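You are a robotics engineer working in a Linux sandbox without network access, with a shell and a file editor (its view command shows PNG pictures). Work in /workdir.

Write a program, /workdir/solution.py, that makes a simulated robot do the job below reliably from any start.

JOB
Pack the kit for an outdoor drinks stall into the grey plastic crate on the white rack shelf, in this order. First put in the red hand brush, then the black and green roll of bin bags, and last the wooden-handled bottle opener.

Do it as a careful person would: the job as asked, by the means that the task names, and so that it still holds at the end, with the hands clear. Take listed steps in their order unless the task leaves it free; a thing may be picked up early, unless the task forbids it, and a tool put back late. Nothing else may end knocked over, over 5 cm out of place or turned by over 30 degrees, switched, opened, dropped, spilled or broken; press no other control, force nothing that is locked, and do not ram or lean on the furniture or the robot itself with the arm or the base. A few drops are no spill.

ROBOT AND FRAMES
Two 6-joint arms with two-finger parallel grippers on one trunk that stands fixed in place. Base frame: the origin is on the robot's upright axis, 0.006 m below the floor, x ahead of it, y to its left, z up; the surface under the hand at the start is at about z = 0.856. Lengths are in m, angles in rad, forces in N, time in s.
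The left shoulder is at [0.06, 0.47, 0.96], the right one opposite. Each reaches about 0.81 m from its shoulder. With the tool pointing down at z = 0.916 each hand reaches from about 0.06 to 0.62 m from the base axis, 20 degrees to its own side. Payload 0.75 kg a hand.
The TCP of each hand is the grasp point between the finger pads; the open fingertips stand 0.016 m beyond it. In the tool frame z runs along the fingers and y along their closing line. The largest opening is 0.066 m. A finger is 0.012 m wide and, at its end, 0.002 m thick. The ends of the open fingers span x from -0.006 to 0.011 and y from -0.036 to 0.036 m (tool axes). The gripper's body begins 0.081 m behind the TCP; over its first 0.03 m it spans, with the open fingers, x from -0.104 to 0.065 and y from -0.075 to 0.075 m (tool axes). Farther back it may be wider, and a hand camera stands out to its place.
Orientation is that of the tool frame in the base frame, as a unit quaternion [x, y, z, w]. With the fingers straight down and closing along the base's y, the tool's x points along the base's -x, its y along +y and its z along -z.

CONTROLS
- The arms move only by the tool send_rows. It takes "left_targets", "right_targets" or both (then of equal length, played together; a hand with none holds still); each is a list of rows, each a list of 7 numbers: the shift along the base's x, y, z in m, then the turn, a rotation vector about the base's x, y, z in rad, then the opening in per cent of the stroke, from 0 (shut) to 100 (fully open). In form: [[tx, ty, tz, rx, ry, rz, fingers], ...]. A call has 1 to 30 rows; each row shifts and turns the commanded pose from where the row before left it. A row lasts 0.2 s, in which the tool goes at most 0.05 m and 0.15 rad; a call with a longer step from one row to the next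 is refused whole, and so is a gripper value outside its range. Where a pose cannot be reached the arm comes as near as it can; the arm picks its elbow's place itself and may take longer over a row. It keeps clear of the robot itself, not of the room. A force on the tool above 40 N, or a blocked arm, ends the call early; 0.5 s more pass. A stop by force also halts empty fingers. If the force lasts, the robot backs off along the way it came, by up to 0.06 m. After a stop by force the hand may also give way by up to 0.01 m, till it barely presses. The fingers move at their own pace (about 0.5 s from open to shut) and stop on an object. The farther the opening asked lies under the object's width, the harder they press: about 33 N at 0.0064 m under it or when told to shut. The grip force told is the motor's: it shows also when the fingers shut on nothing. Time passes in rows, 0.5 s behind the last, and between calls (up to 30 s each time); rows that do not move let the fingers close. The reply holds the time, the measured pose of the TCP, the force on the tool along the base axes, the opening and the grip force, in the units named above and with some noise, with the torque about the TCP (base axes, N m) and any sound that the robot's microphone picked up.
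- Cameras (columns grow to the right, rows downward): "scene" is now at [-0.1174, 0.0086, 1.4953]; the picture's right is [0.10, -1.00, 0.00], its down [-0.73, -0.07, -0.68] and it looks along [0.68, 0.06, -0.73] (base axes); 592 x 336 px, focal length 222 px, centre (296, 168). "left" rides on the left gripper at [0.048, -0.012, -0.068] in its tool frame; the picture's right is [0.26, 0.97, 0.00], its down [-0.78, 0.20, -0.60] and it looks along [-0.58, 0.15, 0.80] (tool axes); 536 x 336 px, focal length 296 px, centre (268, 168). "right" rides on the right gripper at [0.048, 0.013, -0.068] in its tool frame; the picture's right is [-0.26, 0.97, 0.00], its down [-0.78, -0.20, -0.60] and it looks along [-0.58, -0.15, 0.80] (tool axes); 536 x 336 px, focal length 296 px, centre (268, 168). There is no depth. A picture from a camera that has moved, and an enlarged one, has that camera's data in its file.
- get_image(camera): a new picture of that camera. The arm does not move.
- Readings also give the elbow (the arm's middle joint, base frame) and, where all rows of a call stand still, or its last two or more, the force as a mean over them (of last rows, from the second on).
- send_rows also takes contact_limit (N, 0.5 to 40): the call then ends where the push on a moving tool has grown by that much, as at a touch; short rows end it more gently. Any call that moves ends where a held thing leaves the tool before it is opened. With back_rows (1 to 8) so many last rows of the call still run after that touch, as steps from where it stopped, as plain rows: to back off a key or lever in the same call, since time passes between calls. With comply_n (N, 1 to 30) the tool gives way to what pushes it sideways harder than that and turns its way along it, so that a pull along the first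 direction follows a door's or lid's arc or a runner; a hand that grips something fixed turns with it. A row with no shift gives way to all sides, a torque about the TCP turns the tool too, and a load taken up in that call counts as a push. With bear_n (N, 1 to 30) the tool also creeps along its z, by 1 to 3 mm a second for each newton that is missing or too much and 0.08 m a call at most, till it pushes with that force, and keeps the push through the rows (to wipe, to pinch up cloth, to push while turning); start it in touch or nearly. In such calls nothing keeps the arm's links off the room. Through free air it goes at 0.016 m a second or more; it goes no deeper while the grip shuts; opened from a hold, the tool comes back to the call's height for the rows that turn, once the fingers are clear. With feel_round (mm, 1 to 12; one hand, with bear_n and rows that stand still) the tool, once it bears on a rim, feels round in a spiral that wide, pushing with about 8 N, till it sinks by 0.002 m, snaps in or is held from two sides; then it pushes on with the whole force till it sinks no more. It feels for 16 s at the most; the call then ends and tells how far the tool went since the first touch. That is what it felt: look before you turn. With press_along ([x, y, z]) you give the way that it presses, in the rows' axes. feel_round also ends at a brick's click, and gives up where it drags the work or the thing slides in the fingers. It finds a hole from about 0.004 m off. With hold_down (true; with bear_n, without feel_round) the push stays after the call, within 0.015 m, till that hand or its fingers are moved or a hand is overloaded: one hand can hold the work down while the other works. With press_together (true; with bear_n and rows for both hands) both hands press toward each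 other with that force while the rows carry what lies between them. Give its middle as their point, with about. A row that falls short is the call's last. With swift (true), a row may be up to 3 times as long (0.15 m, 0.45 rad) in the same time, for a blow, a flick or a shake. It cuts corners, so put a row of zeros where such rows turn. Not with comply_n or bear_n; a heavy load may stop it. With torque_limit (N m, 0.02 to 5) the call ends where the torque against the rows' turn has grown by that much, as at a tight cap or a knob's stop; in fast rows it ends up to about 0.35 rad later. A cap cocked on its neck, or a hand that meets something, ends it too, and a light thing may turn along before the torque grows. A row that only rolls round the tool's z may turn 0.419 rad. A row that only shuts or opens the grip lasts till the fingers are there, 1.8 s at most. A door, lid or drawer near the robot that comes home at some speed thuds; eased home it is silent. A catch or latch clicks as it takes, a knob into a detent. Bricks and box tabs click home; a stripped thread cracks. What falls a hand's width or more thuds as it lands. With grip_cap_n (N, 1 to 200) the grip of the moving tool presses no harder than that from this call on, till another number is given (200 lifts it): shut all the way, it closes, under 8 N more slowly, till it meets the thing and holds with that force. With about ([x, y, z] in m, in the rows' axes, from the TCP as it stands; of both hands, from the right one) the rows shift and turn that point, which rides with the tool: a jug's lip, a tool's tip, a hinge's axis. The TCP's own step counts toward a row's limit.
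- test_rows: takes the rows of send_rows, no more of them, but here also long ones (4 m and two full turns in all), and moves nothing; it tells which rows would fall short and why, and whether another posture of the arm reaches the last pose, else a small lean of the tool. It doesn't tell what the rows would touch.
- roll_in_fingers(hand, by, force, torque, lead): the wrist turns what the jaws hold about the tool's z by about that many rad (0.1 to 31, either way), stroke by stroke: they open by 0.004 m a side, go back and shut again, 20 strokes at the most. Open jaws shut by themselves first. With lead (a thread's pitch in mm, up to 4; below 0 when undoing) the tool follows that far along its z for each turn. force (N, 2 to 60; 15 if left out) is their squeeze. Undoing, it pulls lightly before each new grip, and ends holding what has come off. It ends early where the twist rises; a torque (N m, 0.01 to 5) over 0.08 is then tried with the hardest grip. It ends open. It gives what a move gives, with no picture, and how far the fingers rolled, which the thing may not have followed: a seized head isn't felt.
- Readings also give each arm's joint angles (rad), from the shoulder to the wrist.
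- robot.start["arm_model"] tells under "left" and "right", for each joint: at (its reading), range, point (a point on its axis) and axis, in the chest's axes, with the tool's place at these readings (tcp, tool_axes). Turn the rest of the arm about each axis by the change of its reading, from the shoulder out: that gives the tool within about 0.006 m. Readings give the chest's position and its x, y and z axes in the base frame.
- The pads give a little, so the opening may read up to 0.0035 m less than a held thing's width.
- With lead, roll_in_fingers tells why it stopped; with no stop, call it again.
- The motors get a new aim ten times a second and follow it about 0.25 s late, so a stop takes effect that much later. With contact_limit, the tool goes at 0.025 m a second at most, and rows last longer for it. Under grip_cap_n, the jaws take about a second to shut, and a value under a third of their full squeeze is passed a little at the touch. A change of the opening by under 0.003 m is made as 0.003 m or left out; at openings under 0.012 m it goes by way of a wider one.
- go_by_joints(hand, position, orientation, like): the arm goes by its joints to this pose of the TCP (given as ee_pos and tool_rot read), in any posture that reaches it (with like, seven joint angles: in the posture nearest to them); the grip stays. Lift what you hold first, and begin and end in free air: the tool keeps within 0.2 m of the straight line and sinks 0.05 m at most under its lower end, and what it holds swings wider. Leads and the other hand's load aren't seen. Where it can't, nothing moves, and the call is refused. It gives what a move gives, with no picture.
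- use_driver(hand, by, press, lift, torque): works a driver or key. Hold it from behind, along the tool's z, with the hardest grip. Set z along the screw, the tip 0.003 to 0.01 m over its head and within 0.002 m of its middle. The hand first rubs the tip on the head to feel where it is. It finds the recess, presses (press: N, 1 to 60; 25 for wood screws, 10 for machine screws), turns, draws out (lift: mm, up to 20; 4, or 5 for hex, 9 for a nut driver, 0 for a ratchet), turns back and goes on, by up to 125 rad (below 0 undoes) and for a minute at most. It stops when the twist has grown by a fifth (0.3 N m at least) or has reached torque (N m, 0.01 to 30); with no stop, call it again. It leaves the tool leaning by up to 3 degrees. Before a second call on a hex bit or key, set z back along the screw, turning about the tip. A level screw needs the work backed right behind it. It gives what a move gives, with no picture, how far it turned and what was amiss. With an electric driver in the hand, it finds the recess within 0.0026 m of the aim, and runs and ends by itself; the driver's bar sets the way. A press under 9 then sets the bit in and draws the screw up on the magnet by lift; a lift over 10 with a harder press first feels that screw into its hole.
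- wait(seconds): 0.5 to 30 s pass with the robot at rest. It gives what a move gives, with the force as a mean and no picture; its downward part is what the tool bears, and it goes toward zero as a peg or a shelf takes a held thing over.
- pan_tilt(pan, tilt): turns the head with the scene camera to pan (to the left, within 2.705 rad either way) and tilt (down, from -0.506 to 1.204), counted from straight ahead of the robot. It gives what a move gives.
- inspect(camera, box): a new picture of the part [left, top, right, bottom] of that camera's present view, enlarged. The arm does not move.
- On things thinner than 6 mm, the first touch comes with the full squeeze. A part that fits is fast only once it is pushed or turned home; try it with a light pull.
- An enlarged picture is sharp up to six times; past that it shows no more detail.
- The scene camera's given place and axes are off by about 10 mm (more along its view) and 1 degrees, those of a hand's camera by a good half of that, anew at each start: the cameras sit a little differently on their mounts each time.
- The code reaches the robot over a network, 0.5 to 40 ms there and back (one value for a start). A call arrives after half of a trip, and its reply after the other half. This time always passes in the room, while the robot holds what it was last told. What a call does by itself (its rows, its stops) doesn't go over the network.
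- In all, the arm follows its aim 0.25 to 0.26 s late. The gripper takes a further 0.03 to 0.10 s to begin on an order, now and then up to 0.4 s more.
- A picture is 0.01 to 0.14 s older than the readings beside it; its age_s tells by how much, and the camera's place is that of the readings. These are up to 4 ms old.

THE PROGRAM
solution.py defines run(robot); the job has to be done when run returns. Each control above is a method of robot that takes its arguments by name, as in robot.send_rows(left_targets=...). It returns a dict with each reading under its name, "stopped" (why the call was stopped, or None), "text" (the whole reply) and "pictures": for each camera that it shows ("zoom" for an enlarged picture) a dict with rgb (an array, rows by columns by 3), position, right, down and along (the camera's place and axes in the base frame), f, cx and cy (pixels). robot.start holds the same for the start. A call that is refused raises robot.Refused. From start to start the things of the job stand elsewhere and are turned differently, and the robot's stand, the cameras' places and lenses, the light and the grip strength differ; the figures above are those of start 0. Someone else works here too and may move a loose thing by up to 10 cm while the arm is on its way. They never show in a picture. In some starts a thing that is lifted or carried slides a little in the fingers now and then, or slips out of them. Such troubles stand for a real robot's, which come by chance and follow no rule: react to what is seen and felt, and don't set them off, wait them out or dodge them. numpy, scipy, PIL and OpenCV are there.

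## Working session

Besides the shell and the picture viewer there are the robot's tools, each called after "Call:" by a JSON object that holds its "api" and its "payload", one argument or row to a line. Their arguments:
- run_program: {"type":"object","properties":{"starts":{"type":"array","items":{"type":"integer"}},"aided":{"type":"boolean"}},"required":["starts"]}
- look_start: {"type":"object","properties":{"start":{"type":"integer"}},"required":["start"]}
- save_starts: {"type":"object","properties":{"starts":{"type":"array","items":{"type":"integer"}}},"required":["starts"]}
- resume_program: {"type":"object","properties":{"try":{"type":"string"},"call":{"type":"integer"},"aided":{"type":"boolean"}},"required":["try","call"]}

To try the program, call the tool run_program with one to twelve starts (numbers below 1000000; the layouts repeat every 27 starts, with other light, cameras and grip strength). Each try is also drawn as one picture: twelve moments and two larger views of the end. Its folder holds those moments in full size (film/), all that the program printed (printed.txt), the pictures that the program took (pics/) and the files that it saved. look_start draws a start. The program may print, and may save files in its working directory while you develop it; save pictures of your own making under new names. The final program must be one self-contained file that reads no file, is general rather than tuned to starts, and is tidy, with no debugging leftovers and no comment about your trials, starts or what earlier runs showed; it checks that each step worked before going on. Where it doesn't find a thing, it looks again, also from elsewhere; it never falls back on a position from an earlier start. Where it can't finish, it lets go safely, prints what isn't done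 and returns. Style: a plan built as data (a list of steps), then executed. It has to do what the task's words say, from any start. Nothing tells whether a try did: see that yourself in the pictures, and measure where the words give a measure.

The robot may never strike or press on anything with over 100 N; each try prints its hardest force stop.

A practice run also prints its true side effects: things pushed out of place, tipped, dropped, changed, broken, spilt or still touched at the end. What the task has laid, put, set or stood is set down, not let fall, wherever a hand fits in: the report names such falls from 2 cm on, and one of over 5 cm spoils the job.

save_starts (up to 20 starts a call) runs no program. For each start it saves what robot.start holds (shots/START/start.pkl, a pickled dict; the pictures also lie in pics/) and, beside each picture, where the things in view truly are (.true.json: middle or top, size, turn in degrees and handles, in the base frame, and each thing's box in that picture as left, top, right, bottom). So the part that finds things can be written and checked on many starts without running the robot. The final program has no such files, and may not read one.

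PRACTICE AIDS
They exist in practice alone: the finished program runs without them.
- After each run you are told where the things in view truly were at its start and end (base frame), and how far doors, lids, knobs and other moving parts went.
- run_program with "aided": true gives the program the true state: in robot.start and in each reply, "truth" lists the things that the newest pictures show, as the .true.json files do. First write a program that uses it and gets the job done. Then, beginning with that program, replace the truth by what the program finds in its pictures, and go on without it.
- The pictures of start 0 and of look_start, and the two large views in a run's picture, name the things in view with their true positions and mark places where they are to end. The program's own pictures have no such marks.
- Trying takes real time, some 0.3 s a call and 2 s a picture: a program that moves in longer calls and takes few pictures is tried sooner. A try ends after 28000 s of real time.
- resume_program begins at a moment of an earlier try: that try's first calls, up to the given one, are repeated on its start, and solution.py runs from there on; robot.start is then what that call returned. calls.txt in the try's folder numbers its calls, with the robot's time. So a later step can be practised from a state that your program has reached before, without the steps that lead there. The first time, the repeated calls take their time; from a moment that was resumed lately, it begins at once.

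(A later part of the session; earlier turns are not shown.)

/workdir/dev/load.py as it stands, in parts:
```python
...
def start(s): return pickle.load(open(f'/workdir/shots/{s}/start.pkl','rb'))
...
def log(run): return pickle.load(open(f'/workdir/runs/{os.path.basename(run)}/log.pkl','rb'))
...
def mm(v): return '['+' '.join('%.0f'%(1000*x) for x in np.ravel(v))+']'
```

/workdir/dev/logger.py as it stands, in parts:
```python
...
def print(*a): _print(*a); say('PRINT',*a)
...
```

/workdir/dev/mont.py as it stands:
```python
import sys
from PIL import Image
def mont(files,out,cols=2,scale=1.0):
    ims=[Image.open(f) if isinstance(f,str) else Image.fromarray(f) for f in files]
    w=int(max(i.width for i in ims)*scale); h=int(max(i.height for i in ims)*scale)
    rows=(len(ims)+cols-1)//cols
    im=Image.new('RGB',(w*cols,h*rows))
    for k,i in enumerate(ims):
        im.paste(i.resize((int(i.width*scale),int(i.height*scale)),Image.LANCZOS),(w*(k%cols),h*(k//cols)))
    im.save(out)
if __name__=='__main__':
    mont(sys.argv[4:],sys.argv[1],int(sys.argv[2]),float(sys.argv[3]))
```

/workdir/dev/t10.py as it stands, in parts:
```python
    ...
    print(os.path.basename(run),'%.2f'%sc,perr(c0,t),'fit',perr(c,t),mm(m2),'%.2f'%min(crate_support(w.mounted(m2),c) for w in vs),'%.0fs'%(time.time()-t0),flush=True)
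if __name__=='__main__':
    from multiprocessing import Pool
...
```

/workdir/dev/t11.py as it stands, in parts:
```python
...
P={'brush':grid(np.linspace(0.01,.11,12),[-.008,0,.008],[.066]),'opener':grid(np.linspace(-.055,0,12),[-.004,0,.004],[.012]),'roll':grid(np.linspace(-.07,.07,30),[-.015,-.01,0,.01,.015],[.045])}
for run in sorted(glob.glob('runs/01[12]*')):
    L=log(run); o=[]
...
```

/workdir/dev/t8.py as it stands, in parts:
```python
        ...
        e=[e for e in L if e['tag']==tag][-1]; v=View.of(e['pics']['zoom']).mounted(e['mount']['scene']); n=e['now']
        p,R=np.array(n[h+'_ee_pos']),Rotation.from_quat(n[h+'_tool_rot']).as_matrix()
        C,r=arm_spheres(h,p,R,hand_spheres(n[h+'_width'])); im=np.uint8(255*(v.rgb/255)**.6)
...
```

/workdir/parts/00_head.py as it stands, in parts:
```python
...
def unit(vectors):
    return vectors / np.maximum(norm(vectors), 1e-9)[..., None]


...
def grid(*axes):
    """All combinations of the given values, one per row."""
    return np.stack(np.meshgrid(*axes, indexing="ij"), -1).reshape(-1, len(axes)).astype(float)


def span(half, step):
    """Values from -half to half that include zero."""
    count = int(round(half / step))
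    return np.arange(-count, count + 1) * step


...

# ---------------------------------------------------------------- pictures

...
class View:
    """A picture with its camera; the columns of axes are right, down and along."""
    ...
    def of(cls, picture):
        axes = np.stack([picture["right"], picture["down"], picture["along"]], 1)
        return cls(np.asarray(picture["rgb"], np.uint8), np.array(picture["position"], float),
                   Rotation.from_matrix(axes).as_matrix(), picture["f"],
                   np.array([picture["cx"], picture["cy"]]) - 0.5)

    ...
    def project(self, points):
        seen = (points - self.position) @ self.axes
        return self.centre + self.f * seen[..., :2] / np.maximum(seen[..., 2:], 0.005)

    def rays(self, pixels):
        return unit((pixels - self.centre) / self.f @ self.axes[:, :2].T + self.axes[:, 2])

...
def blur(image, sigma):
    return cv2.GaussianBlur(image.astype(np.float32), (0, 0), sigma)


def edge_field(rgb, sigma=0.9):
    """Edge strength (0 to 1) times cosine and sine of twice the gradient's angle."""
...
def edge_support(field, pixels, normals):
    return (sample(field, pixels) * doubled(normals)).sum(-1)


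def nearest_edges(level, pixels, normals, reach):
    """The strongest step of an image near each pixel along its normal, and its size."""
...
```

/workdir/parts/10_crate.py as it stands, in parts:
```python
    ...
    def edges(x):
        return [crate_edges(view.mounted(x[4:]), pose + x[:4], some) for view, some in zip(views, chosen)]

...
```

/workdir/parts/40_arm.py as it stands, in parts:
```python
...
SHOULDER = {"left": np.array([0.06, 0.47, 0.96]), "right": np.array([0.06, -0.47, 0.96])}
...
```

View /workdir/pics/a.png

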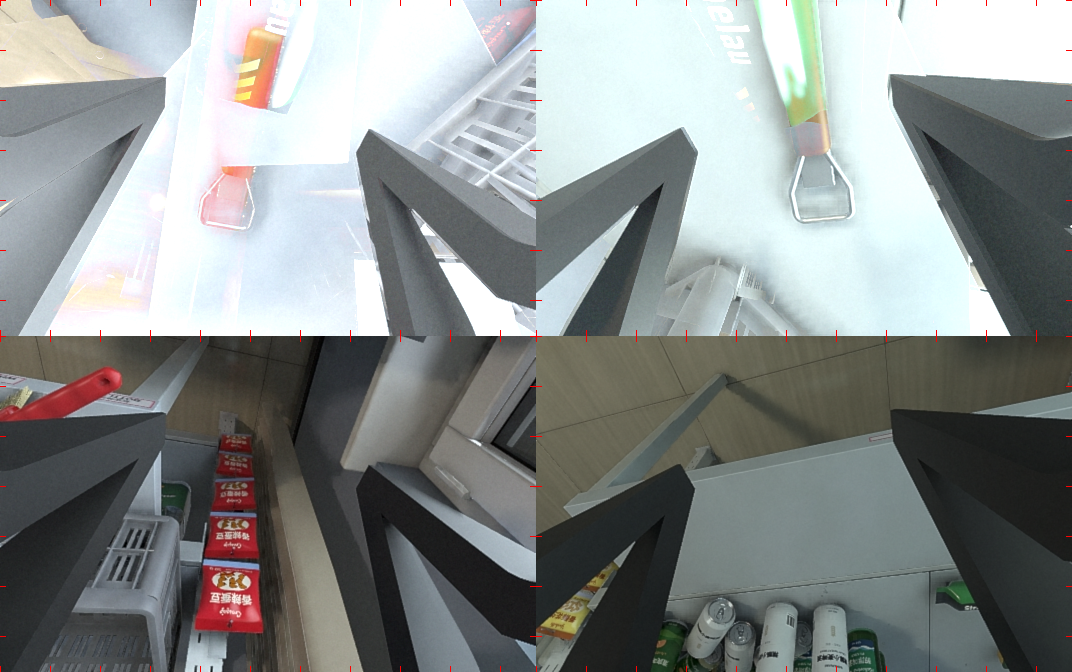

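```bash
cd /workdir; export OMP_NUM_THREADS=1 OPENBLAS_NUM_THREADS=1; cat > dev/t12.py <<'E'
from load import *
def toolview(pic,now,h):
    v=View.of(pic); p,R=np.array(now[h+'_ee_pos']),Rotation.from_quat(now[h+'_tool_rot']).as_matrix()
    return replace(v,position=(v.position-p)@R,axes=R.T@v.axes)
if __name__=='__main__':
  L=log('012_start73'); e=[e for e in L if 'left' in e['pics']][0]; v=toolview(e['pics']['left'],e['now'],'left')
  O=[]
  for y,px in ((-.034,[(60,84),(165,77),(165,106),(100,208)]),(.034,[(470,180),(370,129),(357,152),(376,262)])):
    r=v.rays(np.array(px,float)); O.append(v.position+r*(y-v.position[1])/r[:,1:2])
  O=np.array(O); print(O)
  V=[]
  for run in sorted(glob.glob('runs/01[12]*')):
    L=log(run)
    for h in SHOULDER: V.append((h,[toolview(e['pics'][h],e['now'],h) for e in L if h in e['pics'] and e['now'][h+'_width']>.065]))
  for s in range(0,40):
    st=start(s)
    for h in SHOULDER: V.append((h,[toolview(st['pictures'][h],st,h)]))
  def pts(O,h):
    Q=O*[1,1 if h=='left' else -1,1]; t=(np.arange(12)+.5)/12
    return np.concatenate([q[i]+(q[i+1]-q[i])*t[:,None] for q in Q for i in range(3)]),np.concatenate([np.tile(unit(q[i+1]-q[i]),(12,1)) for q in Q for i in range(3)])
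  for it in range(3):
    S=[];G=[]
    for h,vs in V:
        F=np.mean([edge_field(v.rgb) for v in vs],0); v=vs[0]; P,D=pts(O,h); sh=np.zeros(3)
        for st,n,sg in ((.0015,10,3),(.0004,5,.8)):
            c=sh+grid(*[span(st*n,st)]*3); s=edge_support(blur(F,sg),*v.edges(P+c[:,None],D)).mean(1); sh=c[s.argmax()]
        S.append([*sh,s.max()]); px,nn=v.edges(P+sh,D); G.append((*nearest_edges(blur(np.mean([np.log(v.rgb.mean(2)+10) for v in vs],0),.8),px,nn,6),nn))
    S=np.array(S); ok=S[:,3]>.4
    def res(x):
        Q=O.copy(); Q[...,::2]+=x.reshape(2,4,2)
        return np.concatenate([((vs[0].project(pts(Q,h)[0]+s[:3])-g)*n).sum(1)*w/(w+.05) for (h,vs),s,(g,w,n),k in zip(V,S,G,ok) if k]+[x*3000])
    O[...,::2]+=least_squares(res,np.zeros(16),x_scale=.001,loss='soft_l1').x.reshape(2,4,2)+np.median(S[ok],0)[[0,2]]
    print(ok.mean(),np.percentile(S[:,3],[0,10,50]),'mean L/R',mm(S[::2][ok[::2],:3].mean(0)),mm(S[1::2][ok[1::2],:3].mean(0)),'sd',mm(S[ok,:3].std(0)),'max',mm(abs(S[ok,:3]).max(0)))
  print(np.round(O,4).tolist()); print(S[:24,3])
E
python dev/t12.py
```

```text
[[[ 0.026 -0.034 -0.031]
  [ 0.007 -0.034  0.022]
  [-0.004 -0.034  0.024]
  [-0.004 -0.034 -0.024]]

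 [[ 0.023  0.034 -0.026]
  [ 0.009  0.034  0.018]
  [-0.001  0.034  0.019]
  [-0.011  0.034 -0.02 ]]]
1.0 [0.423 0.505 0.669] mean L/R [-4 3 -0] [-1 0 0] sd [6 5 7] max [17 17 16]
1.0 [0.441 0.531 0.708] mean L/R [-2 2 -1] [1 -0 -0] sd [6 5 7] max [17 16 17]
1.0 [0.453 0.563 0.718] mean L/R [-1 3 -1] [1 -0 0] sd [6 5 7] max [17 16 17]
[[[0.0247, -0.034, -0.0307], [0.0061, -0.034, 0.0221], [-0.0053, -0.034, 0.0223], [-0.0093, -0.034, -0.024]], [[0.021, 0.034, -0.0253], [0.0067, 0.034, 0.0191], [-0.0035, 0.034, 0.0191], [-0.0121, 0.034, -0.0198]]]
[0.633 0.836 0.697 0.775 0.582 0.769 0.836 0.771 0.675 0.787 0.756 0.781 0.654 0.731 0.526 0.713 0.7   0.744 0.646 0.611 0.796 0.822 0.793 0.925]
```

```bash
cd /workdir && ls . parts dev runs && wc -l parts/* && cat parts/00_head.py parts/10_crate.py parts/20_things.py
```

```text
.:
dev
parts
pics
runs
shots
solution.py
start0

dev:
aided.py
brief.py
cal.py
ed.py
eyes_aided.py
g.py
lib0.py
load.py
logger.py
mont.py
probe3.py
probe4.py
probe5.py
rect.py
rect2.py
t1.py
t10.py
t11.py
t12.py
t2.py
t3.py
t4.py
t5.py
t6.py
t7.py
t8.py
t9.py
tab.py
xs.pkl

parts:
00_head.py
10_crate.py
20_things.py
40_arm.py
50_plan.py
60_body.py
70_job.py

runs:
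002_start1
004_start0
005_start0
006_start0
006_start1
006_start2
006_start3
007_start0
007_start12
008_start0
008_start12
008_start5
008_start7
009_start0
010_start12
010_start5
011_start13
011_start22
011_start24
012_start54
012_start55
012_start57
012_start58
012_start59
012_start63
012_start66
012_start73
012_start74
  173 parts/00_head.py
  125 parts/10_crate.py
   32 parts/20_things.py
  143 parts/40_arm.py
  343 parts/50_plan.py
  150 parts/60_body.py
  202 parts/70_job.py
 1168 total
"""Pack the hand brush, the roll of bin bags and the bottle opener into the crate.

The head camera finds the crate and the things; the hand cameras centre each grip.
A thing that the picking arm cannot bring into the crate is first set down on the
shelf where the other arm can take it.  Lengths are in m, angles in rad.
"""
import itertools
from dataclasses import dataclass, replace

import cv2
import numpy as np
from scipy.ndimage import map_coordinates
from scipy.optimize import least_squares, minimize
from scipy.spatial.transform import Rotation


class Trouble(Exception):
    """A step did not work."""


# ---------------------------------------------------------------- geometry

X, Y, Z = np.eye(3)


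def turn(rotvec):
    """Rotation matrices for rotation vectors of any leading shape."""
    rotvec = np.asarray(rotvec, float)
    flat = Rotation.from_rotvec(rotvec.reshape(-1, 3)).as_matrix()
    return flat.reshape(rotvec.shape + (3,))


def about(axis, angle):
    return turn(np.asarray(angle, float)[..., None] * axis)


def turn_between(start, end):
    return Rotation.from_matrix(end @ np.swapaxes(start, -1, -2)).as_rotvec()


def norm(vectors):
    return np.linalg.norm(vectors, axis=-1)


def unit(vectors):
    return vectors / np.maximum(norm(vectors), 1e-9)[..., None]


def wrap(angle, period=2 * np.pi):
    return (angle + period / 2) % period - period / 2


def grid(*axes):
    """All combinations of the given values, one per row."""
    return np.stack(np.meshgrid(*axes, indexing="ij"), -1).reshape(-1, len(axes)).astype(float)


def span(half, step):
    """Values from -half to half that include zero."""
    count = int(round(half / step))
    return np.arange(-count, count + 1) * step


def placed(points, pose):
    """Points of an upright thing in the base frame; a pose is [x, y, z, yaw]."""
    pose = np.asarray(pose, float)
    return points @ np.swapaxes(about(Z, pose[..., 3]), -1, -2) + pose[..., None, :3]


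def local(points, pose):
    return (points - pose[:3]) @ about(Z, pose[3])


def along_lines(lines, step):
    """Evenly spaced points on line segments, and the direction at each."""
    points, directions = [], []
    for a, b in np.asarray(lines, float):
        count = max(1, int(round(norm(b - a) / step)))
        points += [a + (b - a) * (i + 0.5) / count for i in range(count)]
        directions += [unit(b - a)] * count
    return np.array(points), np.array(directions)


# ---------------------------------------------------------------- pictures

@dataclass
class View:
    """A picture with its camera; the columns of axes are right, down and along."""
    rgb: np.ndarray
    position: np.ndarray
    axes: np.ndarray
    f: float
    centre: np.ndarray

    @classmethod
    def of(cls, picture):
        axes = np.stack([picture["right"], picture["down"], picture["along"]], 1)
        return cls(np.asarray(picture["rgb"], np.uint8), np.array(picture["position"], float),
                   Rotation.from_matrix(axes).as_matrix(), picture["f"],
                   np.array([picture["cx"], picture["cy"]]) - 0.5)

    @property
    def size(self):
        return np.array(self.rgb.shape[1::-1])

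    def mounted(self, offset):
        """The view with the camera shifted and turned in its own axes."""
        return replace(self, position=self.position + self.axes @ offset[:3],
                       axes=self.axes @ turn(offset[3:]))

    def project(self, points):
        seen = (points - self.position) @ self.axes
        return self.centre + self.f * seen[..., :2] / np.maximum(seen[..., 2:], 0.005)

    def rays(self, pixels):
        return unit((pixels - self.centre) / self.f @ self.axes[:, :2].T + self.axes[:, 2])

    def on_plane(self, pixels, height):
        rays = self.rays(pixels)
        return self.position + rays * (height - self.position[2]) / np.minimum(rays[..., 2:], -0.05)

    def shows(self, pixels, border=0):
        return ((pixels >= border) & (pixels <= self.size - 1 - border)).all(-1)

    def edges(self, points, directions):
        """Pixels of edge points, and the normal of the edge at each."""
        pixels = self.project(points)
        tangent = unit(self.project(points + 0.001 * directions) - pixels)
        return pixels, tangent[..., ::-1] * [1, -1]


def sample(image, pixels):
    """Nearest values of an image; zero outside it."""
    padded = np.pad(image, [(1, 1), (1, 1)] + [(0, 0)] * (image.ndim - 2))
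    column = np.clip(pixels[..., 0] + 1.5, 0, image.shape[1] + 1).astype(np.int32)
    row = np.clip(pixels[..., 1] + 1.5, 0, image.shape[0] + 1).astype(np.int32)
    return padded[row, column]


def blur(image, sigma):
    return cv2.GaussianBlur(image.astype(np.float32), (0, 0), sigma)


def edge_field(rgb, sigma=0.9):
    """Edge strength (0 to 1) times cosine and sine of twice the gradient's angle."""
    level = blur(np.log(rgb.mean(2) + 10), sigma)
    gy, gx = np.gradient(level)
    power = gx * gx + gy * gy
    floor = max(0.012 ** 2, 8 * np.percentile(power, 30))
    return np.dstack([gx * gx - gy * gy, 2 * gx * gy]) / (power + floor)[..., None]


def doubled(normals):
    nx, ny = normals[..., 0], normals[..., 1]
    return np.stack([nx * nx - ny * ny, 2 * nx * ny], -1)


def edge_support(field, pixels, normals):
    return (sample(field, pixels) * doubled(normals)).sum(-1)


def nearest_edges(level, pixels, normals, reach):
    """The strongest step of an image near each pixel along its normal, and its size."""
    offsets = span(reach, 0.25)

    def values(shift):
        at = pixels[:, None] + (offsets + shift)[None, :, None] * normals[:, None]
        return map_coordinates(level, [at[..., 1], at[..., 0]], order=1, mode="nearest")

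    step = np.abs(values(0.75) - values(-0.75))
    best = step.argmax(1)
    strength = step.max(1) * (best > 0) * (best < len(offsets) - 1)
    return pixels + offsets[best, None] * normals, strength


# ---------------------------------------------------------------- finding the crate

CRATE_OUTER = np.array([0.2, 0.15])
CRATE_INNER = np.array([0.188, 0.138])
CRATE_HEIGHT = 0.17
CRATE_FLOOR = 0.012


def crate_lines():
    """The crate's edges: those of its frame, and those of its slots and holes."""
    frame, holes = [], []

    def rectangle(middle, u, v, ends=True):
        holes.extend((middle + s * u - v, middle + s * u + v) for s in (-1, 1))
        if ends:
            holes.extend((middle + s * v - u, middle + s * v + u) for s in (-1, 1))

    columns = (np.arange(8) - 3.5) * 0.0427, (np.arange(5) - 2) * 0.048
    for (i, j), side in itertools.product(((0, 1), (1, 0)), (-1, 1)):
        run, out = np.eye(3)[i], side * np.eye(3)[j]
        half, outer, inner = (CRATE_OUTER[i] - 0.02) * run, CRATE_OUTER[j], CRATE_INNER[j]
        for offset, z in ((outer - 0.001, CRATE_HEIGHT - 0.001), (inner, CRATE_HEIGHT - 0.001),
                          (outer, 0.146), (outer, 0.014)):
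            frame.append((offset * out + z * Z - half, offset * out + z * Z + half))
        wall = (inner + 0.002) * out
        rows = (0.056, 0.108) if i == 0 else (0.056,)
        for column, slot, z in itertools.product(columns[i], (-0.011, 0, 0.011), rows):
            rectangle(wall + (column + slot) * run + z * Z, 0.0033 * run, 0.0205 * Z, slot == 0)
        if i == 1:
            rectangle(wall + 0.124 * Z, 0.045 * run, 0.015 * Z)
    for x, y in grid(*columns):
        rectangle(np.array([x, y, CRATE_FLOOR]), 0.0125 * X, 0.0125 * Y)
    return frame, holes


def crate_model(frame_step, hole_step):
    parts = [along_lines(lines, step) for lines, step in zip(crate_lines(), (frame_step, hole_step))]
    return [np.concatenate(both) for both in zip(*parts)]


CRATE_POINTS, CRATE_DIRECTIONS = crate_model(0.008, 0.02)


def crate_visible(view, pose):
    """Indices of the crate's edge points that its own walls do not hide."""
    eye, points = local(view.position, pose), CRATE_POINTS
    rise = (CRATE_HEIGHT - points[:, 2:]) / (eye[2] - points[:, 2:])
    through_top = (np.abs(points + (eye - points) * rise)[:, :2] < CRATE_INNER).all(1)
    inside = (np.abs(points[:, :2]) < CRATE_INNER + 0.003).all(1)
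    facing = ((np.abs(points[:, :2]) >= CRATE_INNER)
              & (eye[:2] * np.sign(points[:, :2]) > CRATE_OUTER + 0.2)).any(1)
    return np.flatnonzero((through_top & inside) | facing | (points[:, 2] > CRATE_HEIGHT - 0.005))


def crate_edges(view, poses, chosen):
    poses = np.asarray(poses)
    return view.edges(placed(CRATE_POINTS[chosen], poses),
                      placed(CRATE_DIRECTIONS[chosen], poses * [0, 0, 0, 1]))


def best_crate_pose(view, field, poses, count):
    chosen = crate_visible(view, poses.mean(0))
    chosen = np.random.default_rng(0).permutation(chosen)[:count]
    support = edge_support(field, *crate_edges(view, poses, chosen)).mean(-1)
    return support.max(), poses[support.argmax()]


def search_crate(view, middle, reach, yaws):
    """The crate's pose within reach of a point on the shelf, and its edge support."""
    field = edge_field(view.rgb)
    pixels_per_m = view.f / norm(middle - view.position)
    coarse, medium = blur(field, 0.006 * pixels_per_m), blur(field, 0.002 * pixels_per_m)
    places = grid(span(reach, 0.012), span(reach, 0.012), [0], [0])
    found = [best_crate_pose(view, coarse, places + [*middle, yaw], 250) for yaw in yaws]
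    sight = (middle - view.position) / (middle - view.position)[2]
    near = grid(span(0.032, 0.004), span(0.016, 0.004), span(0.018, 0.009), span(0.03, 0.015))
    fine = grid(span(0.004, 0.002), span(0.012, 0.002), span(0.006, 0.003), span(0.014, 0.007))
    refined = []
    for _, pose in sorted(found, key=lambda item: -item[0])[:4]:
        for steps, edges, count in ((near, medium, 500), (fine, field, 800)):
            along_sight = steps[:, 2:3] * [*sight[:2], 0, 0]
            support, pose = best_crate_pose(view, edges, pose + steps + along_sight, count)
        refined.append((support, pose))
    return max(refined, key=lambda item: item[0])


def crate_support(view, pose):
    pixels, normals = crate_edges(view, pose, crate_visible(view, pose))
    return edge_support(edge_field(view.rgb), pixels, normals).mean()


def fit_crate(views, pose):
    """Fit the crate's pose and the head camera's mount to the edges in several views."""
    chosen = [crate_visible(view, pose) for view in views]
    levels = [blur(np.log(view.rgb.mean(2) + 10), 0.8) for view in views]
    spread = np.array([0.05, 0.05, 0.03, 0.1, 0.01, 0.01, 0.02, 0.02, 0.02, 0.02])

    def edges(x):
        return [crate_edges(view.mounted(x[4:]), pose + x[:4], some) for view, some in zip(views, chosen)]

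    def aligned(view, level, pixels, normals):
        field, middle, best = edge_field(view.rgb), pixels.mean(0), (-np.inf, None)
        shifts = grid(*[span(0.025 * view.f, 1.0)] * 2)
        for angle, scale in grid(span(0.012, 0.012), 1 + span(0.012, 0.012)):
            turned = middle + scale * (pixels - middle) @ about(Z, angle)[:2, :2]
            support = edge_support(field, turned[::3] + shifts[:, None], normals[::3]).mean(1)
            best = max(best, (support.max(), turned + shifts[support.argmax()]), key=lambda item: item[0])
        return best[1], view.shows(pixels, 4) * 0.3

    def snapped(view, level, pixels, normals):
        goal, strength = nearest_edges(level, pixels, normals, max(1.5, 0.003 * view.f))
        return goal, view.shows(pixels, 4) * strength / (strength + 0.05)

    def misfit(x, goals):
        off = [((pixels - goal) * normals).sum(1) * weight
               for (pixels, normals), (goal, weight) in zip(edges(x), goals)]
        return np.concatenate(off + [x / spread])

    x = np.zeros(10)
    for match in ([aligned] + [snapped] * 4) * 2 + [snapped] * 2:
        goals = [match(view, level, *seen) for view, level, seen in zip(views, levels, edges(x))]
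        x = least_squares(misfit, x, args=(goals,), x_scale=spread, loss="soft_l1", f_scale=0.5, max_nfev=6).x
    return pose + x[:4], x[4:]


# ---------------------------------------------------------------- the things

@dataclass(frozen=True, eq=False)
class Kind:
    """A thing in one way of lying; x runs along it and z up from what it rests on."""
    name: str
    size: tuple
    grip_points: tuple
    grip_width: float
    max_pitch: float
    pick_lean: float
    drop_lean: float
    laid: tuple = ()


def brush_on_side(side):
    return Kind("hand brush", (0.284, 0.078, 0.036), ((-0.04, -0.025 * side, 0.02),), 0.022, 0.53, 0.0, 0.6)


BRUSH = Kind("hand brush", (0.284, 0.036, 0.078), tuple((x, 0, 0.055) for x in (0.03, 0.05)), 0.034, 0.7, 0.45, 0.0,
             (brush_on_side(1), brush_on_side(-1)))
ROLL = Kind("roll of bin bags", (0.19, 0.05, 0.053), ((0, 0, 0.029),), 0.05, 0.7, 0.3, 0.6)
OPENER = Kind("bottle opener", (0.14, 0.044, 0.014), tuple((x, 0, 0.017) for x in (-0.015, -0.04)), 0.021, 0.53, 0.15, 0.6)


@dataclass
class Thing:
    kind: Kind
    pose: np.ndarray
    scale: float = 1.0
```

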